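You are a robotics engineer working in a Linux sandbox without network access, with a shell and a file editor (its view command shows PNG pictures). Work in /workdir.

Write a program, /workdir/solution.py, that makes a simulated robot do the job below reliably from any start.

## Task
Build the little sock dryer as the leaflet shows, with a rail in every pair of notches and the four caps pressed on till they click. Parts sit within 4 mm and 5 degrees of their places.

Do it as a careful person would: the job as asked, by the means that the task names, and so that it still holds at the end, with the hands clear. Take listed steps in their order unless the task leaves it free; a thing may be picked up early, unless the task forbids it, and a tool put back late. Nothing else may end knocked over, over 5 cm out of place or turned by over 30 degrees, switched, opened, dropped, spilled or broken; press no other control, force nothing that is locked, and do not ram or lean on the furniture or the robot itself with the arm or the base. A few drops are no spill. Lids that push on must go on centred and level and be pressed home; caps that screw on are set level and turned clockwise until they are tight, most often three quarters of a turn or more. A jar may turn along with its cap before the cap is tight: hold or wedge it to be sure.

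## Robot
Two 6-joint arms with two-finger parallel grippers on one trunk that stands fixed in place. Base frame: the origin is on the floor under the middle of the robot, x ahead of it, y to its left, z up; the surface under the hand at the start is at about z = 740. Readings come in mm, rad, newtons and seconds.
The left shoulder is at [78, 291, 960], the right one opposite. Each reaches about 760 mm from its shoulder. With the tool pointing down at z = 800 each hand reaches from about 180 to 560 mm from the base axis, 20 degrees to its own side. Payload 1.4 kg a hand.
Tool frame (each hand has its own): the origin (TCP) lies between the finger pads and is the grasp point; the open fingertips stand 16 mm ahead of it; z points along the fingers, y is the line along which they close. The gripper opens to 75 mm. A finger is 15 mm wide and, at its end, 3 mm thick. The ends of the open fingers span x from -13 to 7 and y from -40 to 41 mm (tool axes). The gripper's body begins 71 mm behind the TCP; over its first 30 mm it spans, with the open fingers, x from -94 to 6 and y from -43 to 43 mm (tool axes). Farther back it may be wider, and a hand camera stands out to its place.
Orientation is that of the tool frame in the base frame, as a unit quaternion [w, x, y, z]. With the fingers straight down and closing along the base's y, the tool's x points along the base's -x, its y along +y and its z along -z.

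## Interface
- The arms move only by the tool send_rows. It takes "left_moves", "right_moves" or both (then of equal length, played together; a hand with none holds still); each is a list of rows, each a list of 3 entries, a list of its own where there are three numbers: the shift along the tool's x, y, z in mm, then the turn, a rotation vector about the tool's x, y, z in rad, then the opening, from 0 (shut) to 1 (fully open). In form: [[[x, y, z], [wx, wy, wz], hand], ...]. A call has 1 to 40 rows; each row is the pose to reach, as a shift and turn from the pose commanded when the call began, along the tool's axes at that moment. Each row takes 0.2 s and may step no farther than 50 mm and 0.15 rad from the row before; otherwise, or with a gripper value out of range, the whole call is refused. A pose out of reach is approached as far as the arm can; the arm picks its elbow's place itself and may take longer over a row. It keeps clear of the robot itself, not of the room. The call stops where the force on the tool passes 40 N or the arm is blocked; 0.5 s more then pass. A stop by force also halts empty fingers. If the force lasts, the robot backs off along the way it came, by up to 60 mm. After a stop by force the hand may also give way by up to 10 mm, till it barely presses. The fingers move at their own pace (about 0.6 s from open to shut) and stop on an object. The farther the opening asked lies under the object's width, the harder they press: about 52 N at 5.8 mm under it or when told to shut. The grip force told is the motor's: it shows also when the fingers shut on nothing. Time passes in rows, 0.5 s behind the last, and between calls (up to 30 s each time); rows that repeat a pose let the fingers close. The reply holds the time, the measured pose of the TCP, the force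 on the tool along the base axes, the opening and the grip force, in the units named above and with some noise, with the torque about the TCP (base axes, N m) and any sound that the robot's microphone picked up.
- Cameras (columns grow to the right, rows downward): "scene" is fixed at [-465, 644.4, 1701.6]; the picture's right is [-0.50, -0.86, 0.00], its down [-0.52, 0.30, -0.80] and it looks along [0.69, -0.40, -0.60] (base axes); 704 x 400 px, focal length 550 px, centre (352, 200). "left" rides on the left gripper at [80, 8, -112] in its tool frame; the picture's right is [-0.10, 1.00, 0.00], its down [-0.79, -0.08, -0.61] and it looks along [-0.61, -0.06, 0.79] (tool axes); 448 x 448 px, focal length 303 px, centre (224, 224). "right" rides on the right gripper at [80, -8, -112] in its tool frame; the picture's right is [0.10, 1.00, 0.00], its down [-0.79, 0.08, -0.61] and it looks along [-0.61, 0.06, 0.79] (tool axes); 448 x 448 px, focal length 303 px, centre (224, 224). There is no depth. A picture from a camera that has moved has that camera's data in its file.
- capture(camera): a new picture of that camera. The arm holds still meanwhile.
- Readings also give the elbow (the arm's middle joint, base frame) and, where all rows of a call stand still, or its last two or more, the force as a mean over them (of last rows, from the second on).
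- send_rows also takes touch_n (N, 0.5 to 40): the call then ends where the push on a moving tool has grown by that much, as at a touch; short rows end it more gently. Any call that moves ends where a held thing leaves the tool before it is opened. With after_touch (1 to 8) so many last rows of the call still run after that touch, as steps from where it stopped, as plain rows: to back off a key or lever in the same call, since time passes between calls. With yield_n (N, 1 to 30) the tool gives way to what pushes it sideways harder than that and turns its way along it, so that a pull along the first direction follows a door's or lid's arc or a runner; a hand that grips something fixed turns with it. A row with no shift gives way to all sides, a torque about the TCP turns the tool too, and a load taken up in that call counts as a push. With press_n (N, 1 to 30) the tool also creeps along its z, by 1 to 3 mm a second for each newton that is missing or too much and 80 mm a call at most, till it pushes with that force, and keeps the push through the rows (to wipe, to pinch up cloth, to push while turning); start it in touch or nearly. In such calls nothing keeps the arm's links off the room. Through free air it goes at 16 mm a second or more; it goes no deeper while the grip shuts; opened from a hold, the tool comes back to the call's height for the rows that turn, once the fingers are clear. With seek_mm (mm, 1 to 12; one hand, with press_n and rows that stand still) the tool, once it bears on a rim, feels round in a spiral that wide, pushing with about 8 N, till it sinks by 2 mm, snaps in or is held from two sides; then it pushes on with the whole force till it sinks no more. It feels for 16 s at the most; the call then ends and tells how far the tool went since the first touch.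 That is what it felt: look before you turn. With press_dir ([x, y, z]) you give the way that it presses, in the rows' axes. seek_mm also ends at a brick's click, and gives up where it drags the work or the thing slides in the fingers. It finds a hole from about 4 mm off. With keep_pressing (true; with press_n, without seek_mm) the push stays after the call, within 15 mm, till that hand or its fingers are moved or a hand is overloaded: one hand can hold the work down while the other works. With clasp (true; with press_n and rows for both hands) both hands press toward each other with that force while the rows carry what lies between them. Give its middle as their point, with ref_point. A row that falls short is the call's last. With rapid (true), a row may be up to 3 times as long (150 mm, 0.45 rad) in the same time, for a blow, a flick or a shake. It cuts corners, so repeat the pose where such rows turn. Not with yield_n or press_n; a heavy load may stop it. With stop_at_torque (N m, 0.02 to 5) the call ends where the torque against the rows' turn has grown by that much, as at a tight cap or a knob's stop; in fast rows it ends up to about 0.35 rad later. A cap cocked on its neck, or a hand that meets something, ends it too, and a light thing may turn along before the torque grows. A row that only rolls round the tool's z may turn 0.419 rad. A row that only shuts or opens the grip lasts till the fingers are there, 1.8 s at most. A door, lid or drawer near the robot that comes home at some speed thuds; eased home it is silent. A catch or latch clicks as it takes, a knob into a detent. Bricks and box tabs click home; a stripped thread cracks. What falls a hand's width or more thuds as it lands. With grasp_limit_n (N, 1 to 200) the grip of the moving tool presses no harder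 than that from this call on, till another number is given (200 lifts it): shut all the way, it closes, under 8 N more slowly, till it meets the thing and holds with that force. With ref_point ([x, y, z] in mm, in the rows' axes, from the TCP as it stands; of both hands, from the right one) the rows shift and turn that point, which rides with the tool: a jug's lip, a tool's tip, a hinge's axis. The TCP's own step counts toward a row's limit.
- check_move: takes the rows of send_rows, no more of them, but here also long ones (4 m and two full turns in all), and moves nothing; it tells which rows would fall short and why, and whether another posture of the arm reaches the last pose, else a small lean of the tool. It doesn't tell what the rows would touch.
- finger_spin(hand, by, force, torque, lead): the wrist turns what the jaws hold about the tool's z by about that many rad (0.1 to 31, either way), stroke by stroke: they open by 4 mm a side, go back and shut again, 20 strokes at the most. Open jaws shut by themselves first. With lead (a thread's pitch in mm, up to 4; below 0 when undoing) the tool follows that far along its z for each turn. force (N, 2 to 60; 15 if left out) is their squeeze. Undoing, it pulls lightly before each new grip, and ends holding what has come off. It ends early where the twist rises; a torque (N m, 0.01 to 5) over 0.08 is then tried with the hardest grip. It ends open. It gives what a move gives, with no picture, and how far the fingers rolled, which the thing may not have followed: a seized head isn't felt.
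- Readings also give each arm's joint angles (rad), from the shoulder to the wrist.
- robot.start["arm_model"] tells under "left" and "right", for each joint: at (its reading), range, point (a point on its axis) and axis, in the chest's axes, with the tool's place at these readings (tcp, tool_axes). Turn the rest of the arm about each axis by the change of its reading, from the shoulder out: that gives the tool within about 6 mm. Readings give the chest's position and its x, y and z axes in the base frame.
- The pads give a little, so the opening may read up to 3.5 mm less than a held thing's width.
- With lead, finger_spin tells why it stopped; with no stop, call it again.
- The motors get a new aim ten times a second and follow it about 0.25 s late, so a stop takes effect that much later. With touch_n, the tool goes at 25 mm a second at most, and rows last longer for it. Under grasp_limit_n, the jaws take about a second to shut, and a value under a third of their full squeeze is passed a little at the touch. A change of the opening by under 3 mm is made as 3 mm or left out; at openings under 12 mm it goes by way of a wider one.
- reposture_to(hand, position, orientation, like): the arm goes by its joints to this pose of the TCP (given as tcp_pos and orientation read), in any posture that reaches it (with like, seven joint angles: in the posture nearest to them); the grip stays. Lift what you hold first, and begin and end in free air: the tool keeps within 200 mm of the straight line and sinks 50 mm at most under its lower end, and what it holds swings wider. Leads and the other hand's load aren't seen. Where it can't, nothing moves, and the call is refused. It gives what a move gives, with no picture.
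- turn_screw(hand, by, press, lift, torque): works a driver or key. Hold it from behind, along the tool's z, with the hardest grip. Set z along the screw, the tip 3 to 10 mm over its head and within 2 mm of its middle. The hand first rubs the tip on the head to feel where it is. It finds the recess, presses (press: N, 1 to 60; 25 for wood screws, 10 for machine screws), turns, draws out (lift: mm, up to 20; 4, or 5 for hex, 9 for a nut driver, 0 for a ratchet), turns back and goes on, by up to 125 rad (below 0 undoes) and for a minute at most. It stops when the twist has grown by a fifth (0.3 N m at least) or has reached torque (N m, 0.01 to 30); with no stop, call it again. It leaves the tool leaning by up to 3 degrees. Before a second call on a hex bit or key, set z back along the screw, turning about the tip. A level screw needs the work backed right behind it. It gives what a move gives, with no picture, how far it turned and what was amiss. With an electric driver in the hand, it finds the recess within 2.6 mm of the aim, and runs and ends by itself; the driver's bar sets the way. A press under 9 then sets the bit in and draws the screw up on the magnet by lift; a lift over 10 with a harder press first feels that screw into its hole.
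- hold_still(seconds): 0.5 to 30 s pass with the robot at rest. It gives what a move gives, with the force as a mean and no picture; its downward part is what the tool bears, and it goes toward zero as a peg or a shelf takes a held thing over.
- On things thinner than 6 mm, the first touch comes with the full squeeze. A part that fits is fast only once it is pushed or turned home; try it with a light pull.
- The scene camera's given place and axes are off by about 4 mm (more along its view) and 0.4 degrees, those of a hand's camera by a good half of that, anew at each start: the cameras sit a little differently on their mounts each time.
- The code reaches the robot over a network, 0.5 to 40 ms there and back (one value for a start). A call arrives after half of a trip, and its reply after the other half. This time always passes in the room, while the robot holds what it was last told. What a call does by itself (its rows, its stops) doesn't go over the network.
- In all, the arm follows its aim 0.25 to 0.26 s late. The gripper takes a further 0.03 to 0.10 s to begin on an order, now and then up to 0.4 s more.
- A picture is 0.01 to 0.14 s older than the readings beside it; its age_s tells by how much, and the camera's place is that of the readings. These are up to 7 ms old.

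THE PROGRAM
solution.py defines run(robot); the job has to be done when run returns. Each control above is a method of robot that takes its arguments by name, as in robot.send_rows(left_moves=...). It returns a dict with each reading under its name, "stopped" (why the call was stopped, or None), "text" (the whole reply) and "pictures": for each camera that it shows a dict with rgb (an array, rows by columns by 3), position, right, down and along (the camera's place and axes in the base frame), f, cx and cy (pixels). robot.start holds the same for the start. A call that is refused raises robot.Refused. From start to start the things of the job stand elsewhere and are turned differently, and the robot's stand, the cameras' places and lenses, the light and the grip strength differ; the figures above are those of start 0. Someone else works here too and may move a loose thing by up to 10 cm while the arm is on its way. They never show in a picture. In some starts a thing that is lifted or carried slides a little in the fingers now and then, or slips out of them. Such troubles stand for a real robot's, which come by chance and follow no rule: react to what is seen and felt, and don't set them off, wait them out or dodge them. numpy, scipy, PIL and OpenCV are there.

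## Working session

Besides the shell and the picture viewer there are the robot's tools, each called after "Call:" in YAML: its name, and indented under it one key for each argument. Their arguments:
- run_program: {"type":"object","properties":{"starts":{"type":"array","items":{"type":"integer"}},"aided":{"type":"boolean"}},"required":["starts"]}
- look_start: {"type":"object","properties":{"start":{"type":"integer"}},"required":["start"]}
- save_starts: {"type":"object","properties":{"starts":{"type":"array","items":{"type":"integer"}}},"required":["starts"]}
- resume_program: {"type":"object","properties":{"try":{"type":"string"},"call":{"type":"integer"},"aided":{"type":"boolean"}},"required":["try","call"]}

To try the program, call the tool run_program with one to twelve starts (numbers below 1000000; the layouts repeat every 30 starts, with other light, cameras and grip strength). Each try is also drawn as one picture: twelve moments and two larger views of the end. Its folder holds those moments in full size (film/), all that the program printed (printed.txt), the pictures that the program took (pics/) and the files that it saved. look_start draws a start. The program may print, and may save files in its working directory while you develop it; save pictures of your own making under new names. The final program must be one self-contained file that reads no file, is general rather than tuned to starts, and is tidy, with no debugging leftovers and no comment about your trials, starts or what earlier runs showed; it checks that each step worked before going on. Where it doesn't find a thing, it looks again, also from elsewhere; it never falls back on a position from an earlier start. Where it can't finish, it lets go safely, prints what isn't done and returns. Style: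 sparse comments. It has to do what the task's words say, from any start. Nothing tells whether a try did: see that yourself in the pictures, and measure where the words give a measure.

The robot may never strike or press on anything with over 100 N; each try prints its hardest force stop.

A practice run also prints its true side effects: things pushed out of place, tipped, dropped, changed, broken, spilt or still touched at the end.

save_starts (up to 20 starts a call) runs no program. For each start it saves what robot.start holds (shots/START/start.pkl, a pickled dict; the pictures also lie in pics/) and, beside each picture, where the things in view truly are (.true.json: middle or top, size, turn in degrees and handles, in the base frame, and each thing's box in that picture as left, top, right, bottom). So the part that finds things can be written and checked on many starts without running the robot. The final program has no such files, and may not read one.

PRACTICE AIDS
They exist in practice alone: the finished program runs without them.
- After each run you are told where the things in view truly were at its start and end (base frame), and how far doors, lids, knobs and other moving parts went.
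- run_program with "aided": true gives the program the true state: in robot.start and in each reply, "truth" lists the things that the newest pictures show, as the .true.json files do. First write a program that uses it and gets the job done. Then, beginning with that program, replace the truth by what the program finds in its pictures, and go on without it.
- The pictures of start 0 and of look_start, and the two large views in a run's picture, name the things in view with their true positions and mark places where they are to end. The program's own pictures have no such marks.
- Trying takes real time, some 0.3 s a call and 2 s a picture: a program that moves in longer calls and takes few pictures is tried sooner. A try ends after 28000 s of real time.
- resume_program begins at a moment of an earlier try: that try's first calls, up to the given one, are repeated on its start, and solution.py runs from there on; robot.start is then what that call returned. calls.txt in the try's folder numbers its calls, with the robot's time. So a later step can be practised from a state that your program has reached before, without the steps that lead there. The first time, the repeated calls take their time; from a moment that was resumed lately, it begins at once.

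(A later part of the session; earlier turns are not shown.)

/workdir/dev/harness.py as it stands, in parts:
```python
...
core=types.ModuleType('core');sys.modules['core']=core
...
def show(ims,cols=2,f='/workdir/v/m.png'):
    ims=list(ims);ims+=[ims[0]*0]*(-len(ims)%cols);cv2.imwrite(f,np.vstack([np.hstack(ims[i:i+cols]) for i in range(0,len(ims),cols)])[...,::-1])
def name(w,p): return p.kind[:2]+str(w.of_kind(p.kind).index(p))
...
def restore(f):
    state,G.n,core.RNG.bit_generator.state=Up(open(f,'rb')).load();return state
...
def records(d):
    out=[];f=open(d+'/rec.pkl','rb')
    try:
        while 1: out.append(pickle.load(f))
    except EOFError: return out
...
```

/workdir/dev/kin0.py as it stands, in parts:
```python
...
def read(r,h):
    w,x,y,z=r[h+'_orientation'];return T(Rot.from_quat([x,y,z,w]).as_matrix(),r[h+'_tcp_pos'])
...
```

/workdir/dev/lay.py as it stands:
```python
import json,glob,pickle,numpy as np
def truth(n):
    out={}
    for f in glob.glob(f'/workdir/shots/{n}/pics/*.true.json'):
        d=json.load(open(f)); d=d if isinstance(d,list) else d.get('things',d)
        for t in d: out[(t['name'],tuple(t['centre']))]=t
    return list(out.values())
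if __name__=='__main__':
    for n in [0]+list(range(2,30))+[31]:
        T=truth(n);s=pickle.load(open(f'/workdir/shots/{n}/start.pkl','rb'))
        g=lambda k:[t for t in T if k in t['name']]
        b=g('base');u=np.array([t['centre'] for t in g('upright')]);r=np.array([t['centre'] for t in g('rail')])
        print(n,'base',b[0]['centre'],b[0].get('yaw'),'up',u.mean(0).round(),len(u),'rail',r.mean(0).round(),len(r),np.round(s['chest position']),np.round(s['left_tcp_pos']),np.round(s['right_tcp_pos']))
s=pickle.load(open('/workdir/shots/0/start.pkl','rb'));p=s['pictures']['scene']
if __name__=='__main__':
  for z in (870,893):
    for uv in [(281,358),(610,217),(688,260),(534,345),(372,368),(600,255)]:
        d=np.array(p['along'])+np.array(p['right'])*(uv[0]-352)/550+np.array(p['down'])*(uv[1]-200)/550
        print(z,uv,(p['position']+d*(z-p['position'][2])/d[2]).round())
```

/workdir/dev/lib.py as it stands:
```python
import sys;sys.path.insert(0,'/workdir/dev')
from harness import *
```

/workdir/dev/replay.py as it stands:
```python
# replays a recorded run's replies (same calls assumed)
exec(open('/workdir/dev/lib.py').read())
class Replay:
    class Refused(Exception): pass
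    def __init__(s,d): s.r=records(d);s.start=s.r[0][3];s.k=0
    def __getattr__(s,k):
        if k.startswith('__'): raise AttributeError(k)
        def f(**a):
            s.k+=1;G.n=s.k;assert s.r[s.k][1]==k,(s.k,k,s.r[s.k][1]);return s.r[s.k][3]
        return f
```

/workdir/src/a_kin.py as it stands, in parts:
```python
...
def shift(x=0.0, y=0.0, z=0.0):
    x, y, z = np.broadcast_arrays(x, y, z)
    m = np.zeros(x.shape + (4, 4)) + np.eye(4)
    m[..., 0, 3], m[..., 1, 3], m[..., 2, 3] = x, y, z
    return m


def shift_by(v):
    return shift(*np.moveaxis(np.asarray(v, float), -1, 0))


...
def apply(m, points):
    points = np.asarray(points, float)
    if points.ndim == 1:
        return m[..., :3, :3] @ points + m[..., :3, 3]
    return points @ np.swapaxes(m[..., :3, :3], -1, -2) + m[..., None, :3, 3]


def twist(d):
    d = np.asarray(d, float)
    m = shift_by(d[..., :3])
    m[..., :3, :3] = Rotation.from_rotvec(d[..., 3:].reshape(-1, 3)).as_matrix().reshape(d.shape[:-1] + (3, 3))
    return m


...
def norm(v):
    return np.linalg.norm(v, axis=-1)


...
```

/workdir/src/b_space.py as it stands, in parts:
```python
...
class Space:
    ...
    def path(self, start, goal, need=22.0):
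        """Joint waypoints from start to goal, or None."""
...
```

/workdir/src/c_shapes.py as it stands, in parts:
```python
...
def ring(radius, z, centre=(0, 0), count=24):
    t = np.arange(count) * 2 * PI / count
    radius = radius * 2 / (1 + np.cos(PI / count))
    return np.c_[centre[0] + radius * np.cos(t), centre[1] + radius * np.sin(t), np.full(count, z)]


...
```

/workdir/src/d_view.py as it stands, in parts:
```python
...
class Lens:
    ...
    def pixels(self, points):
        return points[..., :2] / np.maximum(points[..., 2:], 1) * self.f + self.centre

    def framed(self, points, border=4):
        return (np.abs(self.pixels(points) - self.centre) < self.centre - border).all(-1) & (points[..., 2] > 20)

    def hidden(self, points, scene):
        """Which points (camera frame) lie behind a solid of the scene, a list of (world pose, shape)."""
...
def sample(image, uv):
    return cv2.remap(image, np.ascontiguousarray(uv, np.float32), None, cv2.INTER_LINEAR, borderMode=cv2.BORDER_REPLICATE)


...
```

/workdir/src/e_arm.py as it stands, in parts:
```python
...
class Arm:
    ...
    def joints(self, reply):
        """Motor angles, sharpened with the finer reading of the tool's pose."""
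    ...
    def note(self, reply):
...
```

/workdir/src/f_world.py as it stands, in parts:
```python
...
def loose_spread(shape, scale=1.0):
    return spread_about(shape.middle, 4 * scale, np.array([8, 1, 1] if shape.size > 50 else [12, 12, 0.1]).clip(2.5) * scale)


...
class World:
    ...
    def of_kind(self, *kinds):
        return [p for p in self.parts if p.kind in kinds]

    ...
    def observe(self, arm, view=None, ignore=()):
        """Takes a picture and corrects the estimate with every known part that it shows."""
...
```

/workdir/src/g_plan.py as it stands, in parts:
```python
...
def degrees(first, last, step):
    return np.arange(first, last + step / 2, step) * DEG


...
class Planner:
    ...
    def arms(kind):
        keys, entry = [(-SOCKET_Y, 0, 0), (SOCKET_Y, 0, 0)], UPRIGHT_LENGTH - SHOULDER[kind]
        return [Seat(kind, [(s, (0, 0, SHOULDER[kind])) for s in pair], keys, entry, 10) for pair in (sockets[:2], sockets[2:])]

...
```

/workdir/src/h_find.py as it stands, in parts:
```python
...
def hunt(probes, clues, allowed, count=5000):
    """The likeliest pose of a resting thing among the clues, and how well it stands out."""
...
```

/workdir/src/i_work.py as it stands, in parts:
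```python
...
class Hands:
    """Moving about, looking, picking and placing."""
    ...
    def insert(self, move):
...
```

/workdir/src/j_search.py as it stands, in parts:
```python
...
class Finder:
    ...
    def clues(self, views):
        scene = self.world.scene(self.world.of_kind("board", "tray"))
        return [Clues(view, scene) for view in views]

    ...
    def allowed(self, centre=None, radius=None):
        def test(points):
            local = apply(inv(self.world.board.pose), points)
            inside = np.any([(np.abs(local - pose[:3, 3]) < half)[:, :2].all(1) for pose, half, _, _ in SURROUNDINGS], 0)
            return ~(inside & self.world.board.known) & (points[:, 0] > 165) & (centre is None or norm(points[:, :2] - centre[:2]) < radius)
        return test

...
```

View /workdir/v/m.png

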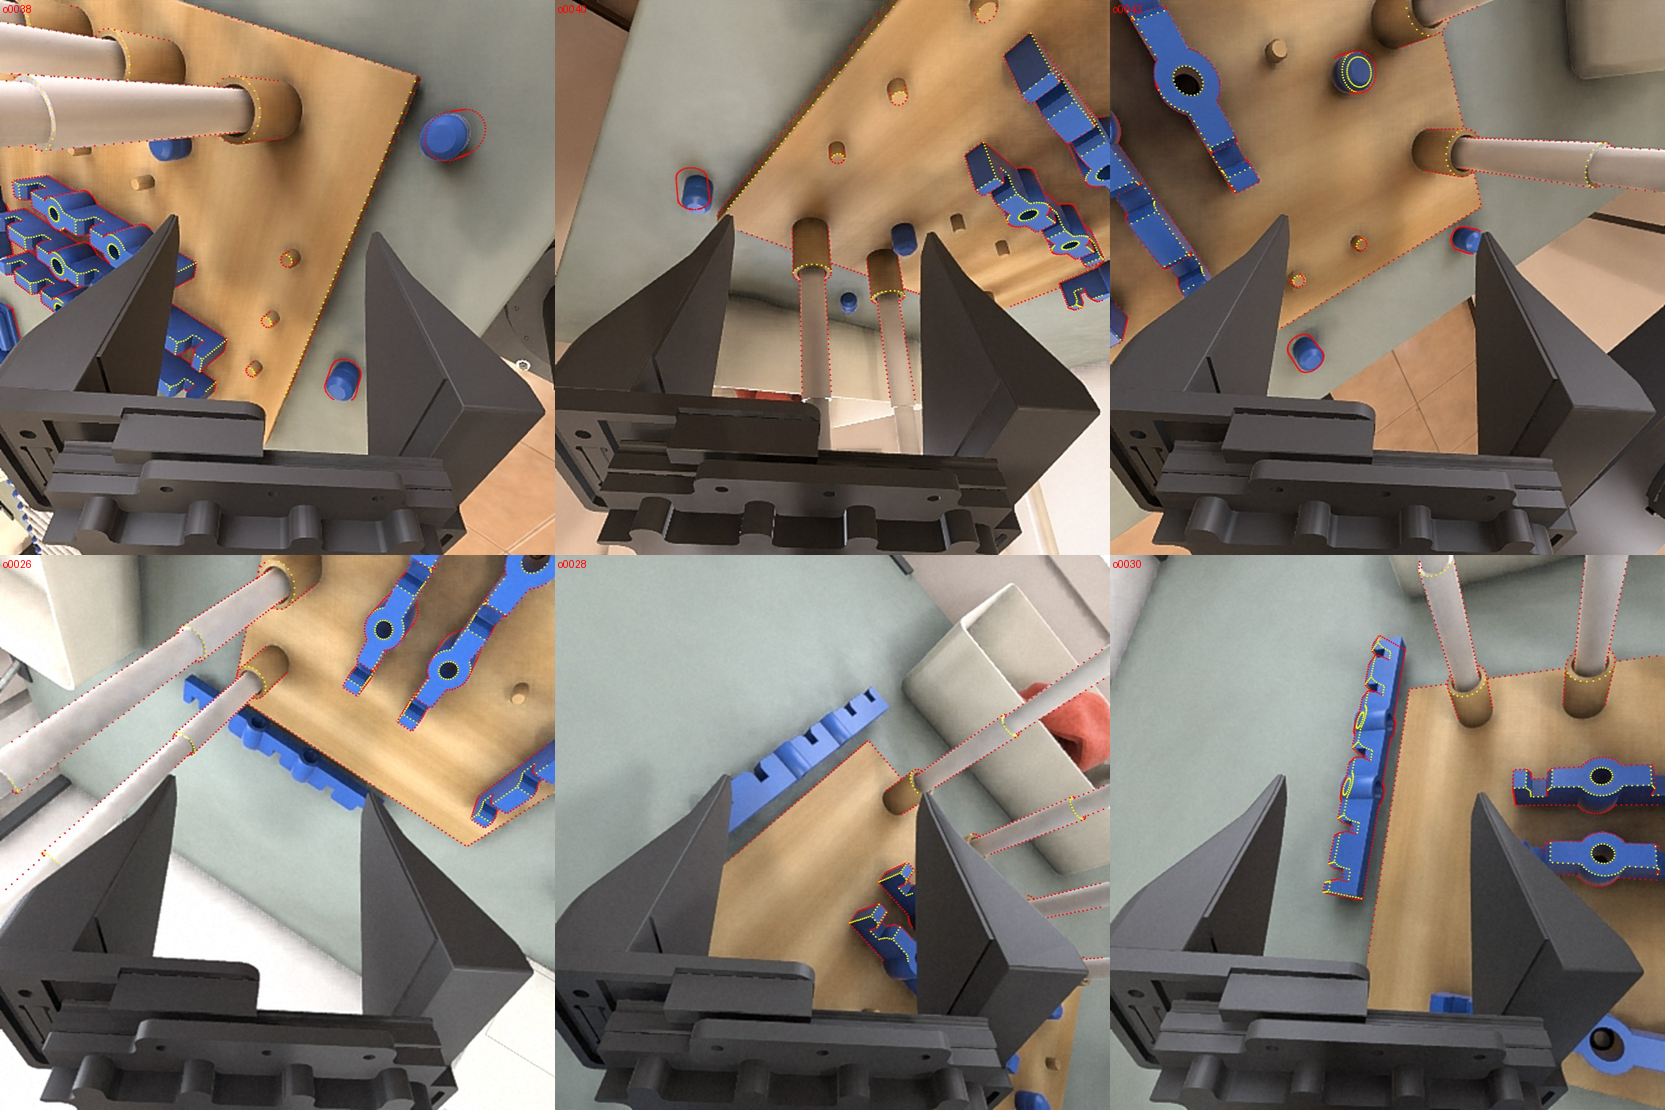

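```bash
cd /workdir && cat > dev/cap1.py <<'E'
exec(open('/workdir/dev/replay.py').read())
core.dbg_view=lambda *a:0;core.dbg=lambda *a:0
sets=[]
for d,items in (('runs/013_start0',[(30,'ca1'),(43,'ca3')]),('runs/013_start8',[(30,'ca0'),(36,'ca1'),(43,'ca2'),(49,'ca3')])):
    R=records(d);cks=sorted(int(f[-8:-4]) for f in glob.glob(d+'/ck*.pkl'))
    for k0,nm in items:
        W=restore(d+'/ck%04d.pkl'%k0);robot=Replay(d);W.robot=robot;a=W.arms['right'];p=[p for p in W.parts if name(W,p)==nm][0];p.known=False;views=[]
        for k,c,args,r in R[k0+1:]:
            if c=='send_rows' and 'right_moves' in args: q=a.joints(r);a.command=q+np.sign(q-a.q)*FRICTION_LAG;a.note(r)
            if c=='capture':
                robot.k=k-1;views.append(W.observe(a,None,W.of_kind('cap')))
                if len(views)==3: break
        F=Finder(Hands(W));best=[]
        for pr in PROBES['cap']:
            pose,s=hunt(pr,F.clues(views),F.allowed(p.middle,30));best.append(fit(p.shape,pose,loose_spread(p.shape,.4),views,[]))
        print(nm,[(round(b[1],2),b[0][2,2].round(1)) for b in best]);sets.append((views,best))
for v,_ in sets:
    for x in v: x.arm=None
pickle.dump(sets,open('/tmp/caps.pkl','wb'))
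E
python dev/cap1.py
cat > dev/cap2.py <<'E'
exec(open('/workdir/dev/lib.py').read())
from scipy.optimize import least_squares
sets=pickle.load(open('/tmp/caps.pkl','rb'))
def contour(v,c):
    # subpixel blue boundary on linear light along rays from c
    t=np.arange(72)*5*DEG;d=np.c_[np.cos(t),np.sin(t)];s=np.arange(3,32,.25);line=c+d[:,None]*s[:,None]
    L=sample(v.linear,line);b=sample(v.layers,line)[...,0];k=np.argmin(b>.5,1);out=[]
    for i in range(72):
        if k[i]<9 or k[i]>len(s)-10: continue
        seg=L[i,k[i]-8:k[i]+9];w=seg[-1]-seg[0];f=(seg-seg[0])@w/(w@w);out.append(c+d[i]*(s[k[i]-8]+.25*(len(f)-.5-f.sum())))
    return np.array(out)
data=[]
for j,(views,best) in enumerate(sets):
    pose=best[1 if j==5 else 0][0]
    if j==5 and 'F' in os.environ: pose=pose@shift(z=20)@rot(0,PI)
    data.append((pose,[(v,contour(v,v.pixels(apply(inv(v.pose)@pose,[0,0,10.])))) for v in views]))
def res(x):
    r1,h1,r2,h2,r3,h3=x[:6];pts=np.vstack([ring(r,z,count=48) for r,z in((r1,0),(r1,h1),(r2,h1),(r2,h2),(r3,h3))]);out=[];k=6
    for pose,vs in data:
        P=pose@twist(np.r_[x[k:k+3],x[k+3:k+5]/20,0]);out.append(x[k+3:k+5]*.3);k+=5
        for v,c in vs:
            uv=v.pixels(apply(inv(v.pose)@P,pts))+x[k:k+2];out.append(x[k:k+2]*.3);k+=2
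            t=np.arange(180)*2*DEG;n=np.c_[np.cos(t),np.sin(t)];out.append((c@n.T-(uv@n.T).max(0)).max(1))
    return np.concatenate(out+[[(x[1]-10)*.3]])
x0=np.r_[8.5,10,9,17,5.5,20,np.zeros(len(data)*11)]
s=least_squares(res,x0,loss='soft_l1',f_scale=.3,diff_step=None);print(s.x[:6].round(2).tolist(),np.median(np.abs(s.fun)),s.cost)
for j,(pose,vs) in enumerate(data): P=pose@twist(np.r_[s.x[6+11*j:9+11*j],s.x[9+11*j:11+11*j]/20,0]);print(P[:3,3],P[:3,2].round(2).tolist())
E
python dev/cap2.py; F=1 python dev/cap2.py | head -1
```

```text
ca1 [(np.float64(0.54), np.float64(1.0)), (np.float64(0.36), np.float64(0.1)), (np.float64(0.46), np.float64(-1.0))]
ca3 [(np.float64(0.5), np.float64(1.0)), (np.float64(0.31), np.float64(-0.0)), (np.float64(0.46), np.float64(-1.0))]
ca0 [(np.float64(0.62), np.float64(1.0)), (np.float64(0.29), np.float64(0.2)), (np.float64(0.63), np.float64(-1.0))]
ca1 [(np.float64(0.52), np.float64(1.0)), (np.float64(0.23), np.float64(-0.1)), (np.float64(0.25), np.float64(-1.0))]
ca2 [(np.float64(0.63), np.float64(1.0)), (np.float64(0.27), np.float64(-0.2)), (np.float64(0.46), np.float64(-1.0))]
ca3 [(np.float64(0.43), np.float64(1.0)), (np.float64(0.39), np.float64(0.0)), (np.float64(0.44), np.float64(-1.0))]
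[8.25, 4.52, 8.52, 15.11, 0.33, 14.31] 0.20826970438622538 130.4242883781183
[ 310.8 -231.5  740.6] [0.02, 0.01, 1.0]
[301.4 -91.3 739.9] [-0.0, 0.01, 1.0]
[ 336.2 -331.9  739.3] [-0.0, -0.02, 1.0]
[ 333.2 -255.9  744.5] [-0.02, 0.0, 1.0]
[ 255.2 -218.4  740.2] [-0.0, -0.02, 1.0]
[268.7 -95.9 771.3] [-0.56, -0.51, 0.65]
[8.27, 9.46, 8.54, 15.15, 6.29, 15.21] 0.19654205184178863 141.6288870362416
```

```bash
cd /workdir && cat > dev/cap2.py <<'E'
exec(open('/workdir/dev/lib.py').read())
from scipy.optimize import least_squares
sets=pickle.load(open('/tmp/caps.pkl','rb'))
def contour(v,c):
    t=np.arange(72)*5*DEG;d=np.c_[np.cos(t),np.sin(t)];s=np.arange(3,32,.25);line=c+d[:,None]*s[:,None]
    L=sample(v.linear,line);b=sample(v.layers,line)[...,0];k=np.argmin(b>.5,1);out=[]
    for i in range(72):
        if k[i]<9 or k[i]>len(s)-10: continue
        seg=L[i,k[i]-8:k[i]+9];w=seg[-1]-seg[0];f=(seg-seg[0])@w/(w@w);out.append(c+d[i]*(s[k[i]-8]+.25*(len(f)-.5-f.sum())))
    return np.array(out)
def centre(v,c):
    m=(v.layers[...,0]>.5).astype(np.uint8);n,lab,st,ce=cv2.connectedComponentsWithStats(m);return ce[1+np.argmin(norm(ce[1:]-c))]
t=np.arange(180)*2*DEG;N=np.c_[np.cos(t),np.sin(t)]
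def pts(x):
    r1,h1,r2,h2,r3,h3=x;return np.vstack([ring(r,z,count=48) for r,z in((r1,0),(r1,h1),(r2,h1),(r2,h2),(r3,h3))])
def one(dims,pose,vs,x):
    P=pose@twist(np.r_[x[:3],x[3:5]/20,0]);out=[x[5:]*.5];p=pts(dims)
    for i,(v,c) in enumerate(vs): out.append((c@N.T-((v.pixels(apply(inv(v.pose)@P,p))+x[5+2*i:7+2*i])@N.T).max(0)).max(1))
    return np.concatenate(out)
d0=np.array([8.3,9,8.5,16,5.5,19]);data=[];xs=[]
for j,(views,best) in enumerate(sets):
    m=apply(best[0][0],[0,0,10.]);vs=[(v,contour(v,centre(v,v.pixels(apply(inv(v.pose),m))))) for v in views]
    c=[shift_by(m)@r@shift(z=-10) for r in ([np.eye(4)] if j<5 else [rot(2,a)@LYING for a in degrees(0,315,45)])]
    s,pose=min(((least_squares(lambda x:one(d0,p,vs,x),np.zeros(11),loss='soft_l1',f_scale=.3),p) for p in c),key=lambda a:a[0].cost);print(j,s.cost);data.append((pose,vs));xs.append(s.x)
s=least_squares(lambda x:np.concatenate([one(x[:6],p,vs,x[6+11*j:17+11*j]) for j,(p,vs) in enumerate(data)]+[[x[1]-9]]),np.r_[d0,np.ravel(xs)],loss='soft_l1',f_scale=.3,max_nfev=60);print(s.x[:6].round(2).tolist(),np.median(np.abs(s.fun)),s.cost)
ims=[]
for j,(pose,vs) in enumerate(data):
    x=s.x[6+11*j:17+11*j];P=pose@twist(np.r_[x[:3],x[3:5]/20,0]);print(P[:3,3],P[:3,2].round(2).tolist())
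    for i,(v,c) in enumerate(vs):
        o=c.mean(0).round().astype(int)-24;im=cv2.resize(v.rgb[o[1]:o[1]+48,o[0]:o[0]+48],None,fx=6,fy=6,interpolation=cv2.INTER_CUBIC)
        for p in (v.pixels(apply(inv(v.pose)@P,pts(s.x[:6])))+x[5+2*i:7+2*i]-o+.5)*6: cv2.circle(im,(int(p[0]),int(p[1])),1,(255,255,0),-1)
        ims.append(im)
show(ims[:6]+ims[12:],6)
E
python dev/cap2.py
```

```text
0 4.193796833720294
1 4.108518117122813
2 18.448312020476028
3 7.404869594311079
4 4.157693260876394
5 3.5200918481074597
[8.11, 8.88, 8.44, 15.66, 5.46, 19.05] 0.13571784826402222 34.87563737639044
[ 311.2 -231.7  740.6] [0.02, 0.01, 1.0]
[301.7 -91.8 740.1] [0.0, 0.01, 1.0]
[ 336.5 -332.7  740.5] [-0.01, -0.01, 1.0]
[ 333.8 -255.2  745.8] [-0.02, 0.01, 1.0]
[ 254.9 -218.2  740.4] [-0.0, -0.02, 1.0]
[256.7 -92.9 749.9] [0.54, -0.83, -0.1]
```

View /workdir/v/m.png

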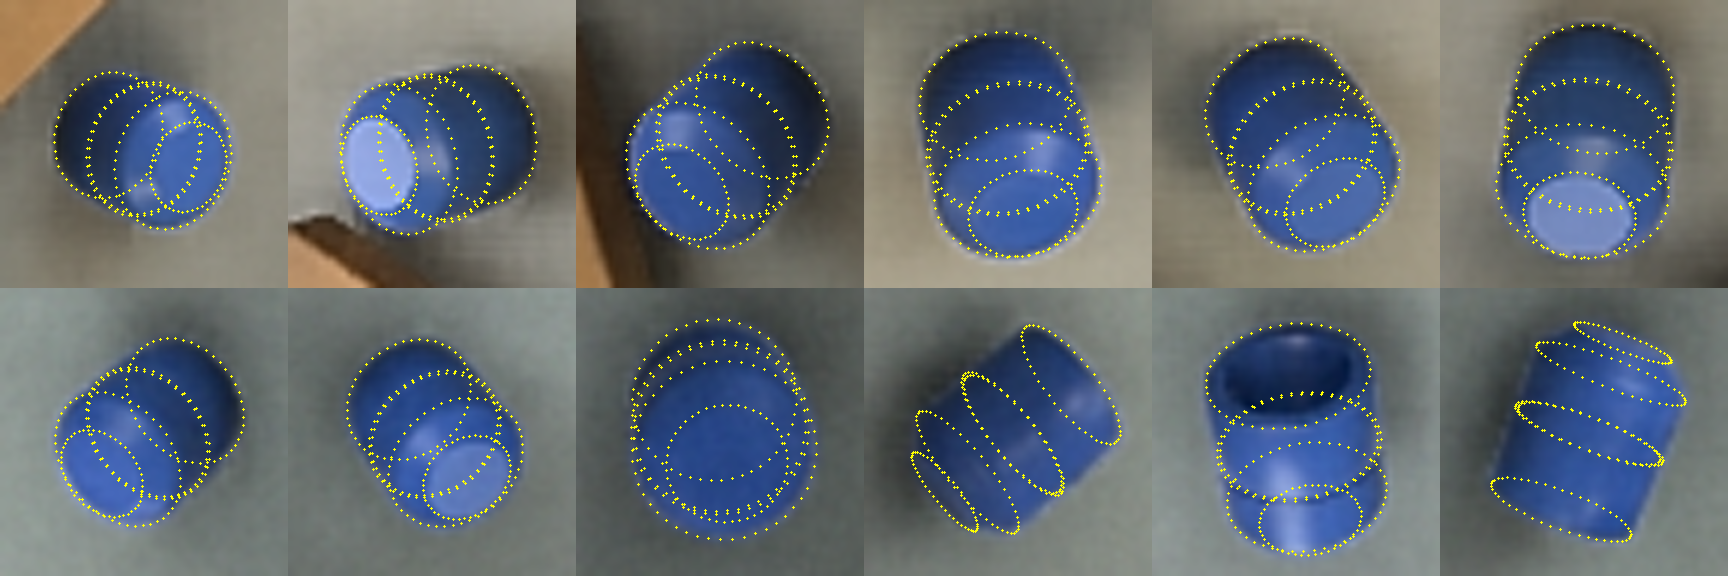

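```bash
cd /workdir && python - <<'E'
import sys;sys.path.insert(0,'dev')
from lay import *
names={}
for n in [0]+list(range(2,30))+[31]:
    for t in truth(n): names.setdefault(t['name'],[]).append(n)
print({k:len(set(v)) for k,v in names.items()})
E
cat > dev/bk.py <<'E'
exec(open('/workdir/dev/replay.py').read())
core.dbg_view=lambda *a:0;core.dbg=lambda *a:0
ims=[]
for d in ('runs/013_start0','runs/013_start8','runs/013_start17'):
    R=records(d);W=restore(d+'/ck0024.pkl');a=W.arms['right'];robot=Replay(d);W.robot=robot;vs=[]
    for k,c,args,r in R[1:]:
        if c=='send_rows' and 'right_moves' in args: q=a.joints(r);a.command=q+np.sign(q-a.q)*FRICTION_LAG;a.note(r)
        if c=='capture' and args['camera']=='right': robot.k=k-1;vs.append(W.observe(a,None,W.of_kind('cap','wide','narrow')))
    B=W.board.pose;sc=[]
    for v in vs: p=apply(inv(v.pose)@B,np.array([[x,y,z] for x in(-100,0,100) for y in(-120,-200) for z in(0,90)],float));sc.append(v.framed(p).sum()-v.hidden(p,[]).sum())
    for i in np.argsort(sc)[::-1][:3]:
        v=vs[i];im=cv2.resize(v.rgb,None,fx=1.3,fy=1.3)
        for z,col in((0,(0,0,255)),(100,(255,0,0))):
            for y in(-100,-130,-160):
                for x in range(-150,151,50):
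                    p=apply(inv(v.pose)@B,[x,y,z*1.]);u=v.pixels(p)*1.3
                    if p[2]>20: cv2.circle(im,(int(u[0]),int(u[1])),3 if x else 5,col,-1)
        ims.append(im[:470])
show(ims,3)
E
python dev/bk.py
```

```text
{'dryer base': 30, 'drying rail': 30, 'dryer upright': 30, 'wide dryer arm': 30, 'narrow dryer arm': 30}
```

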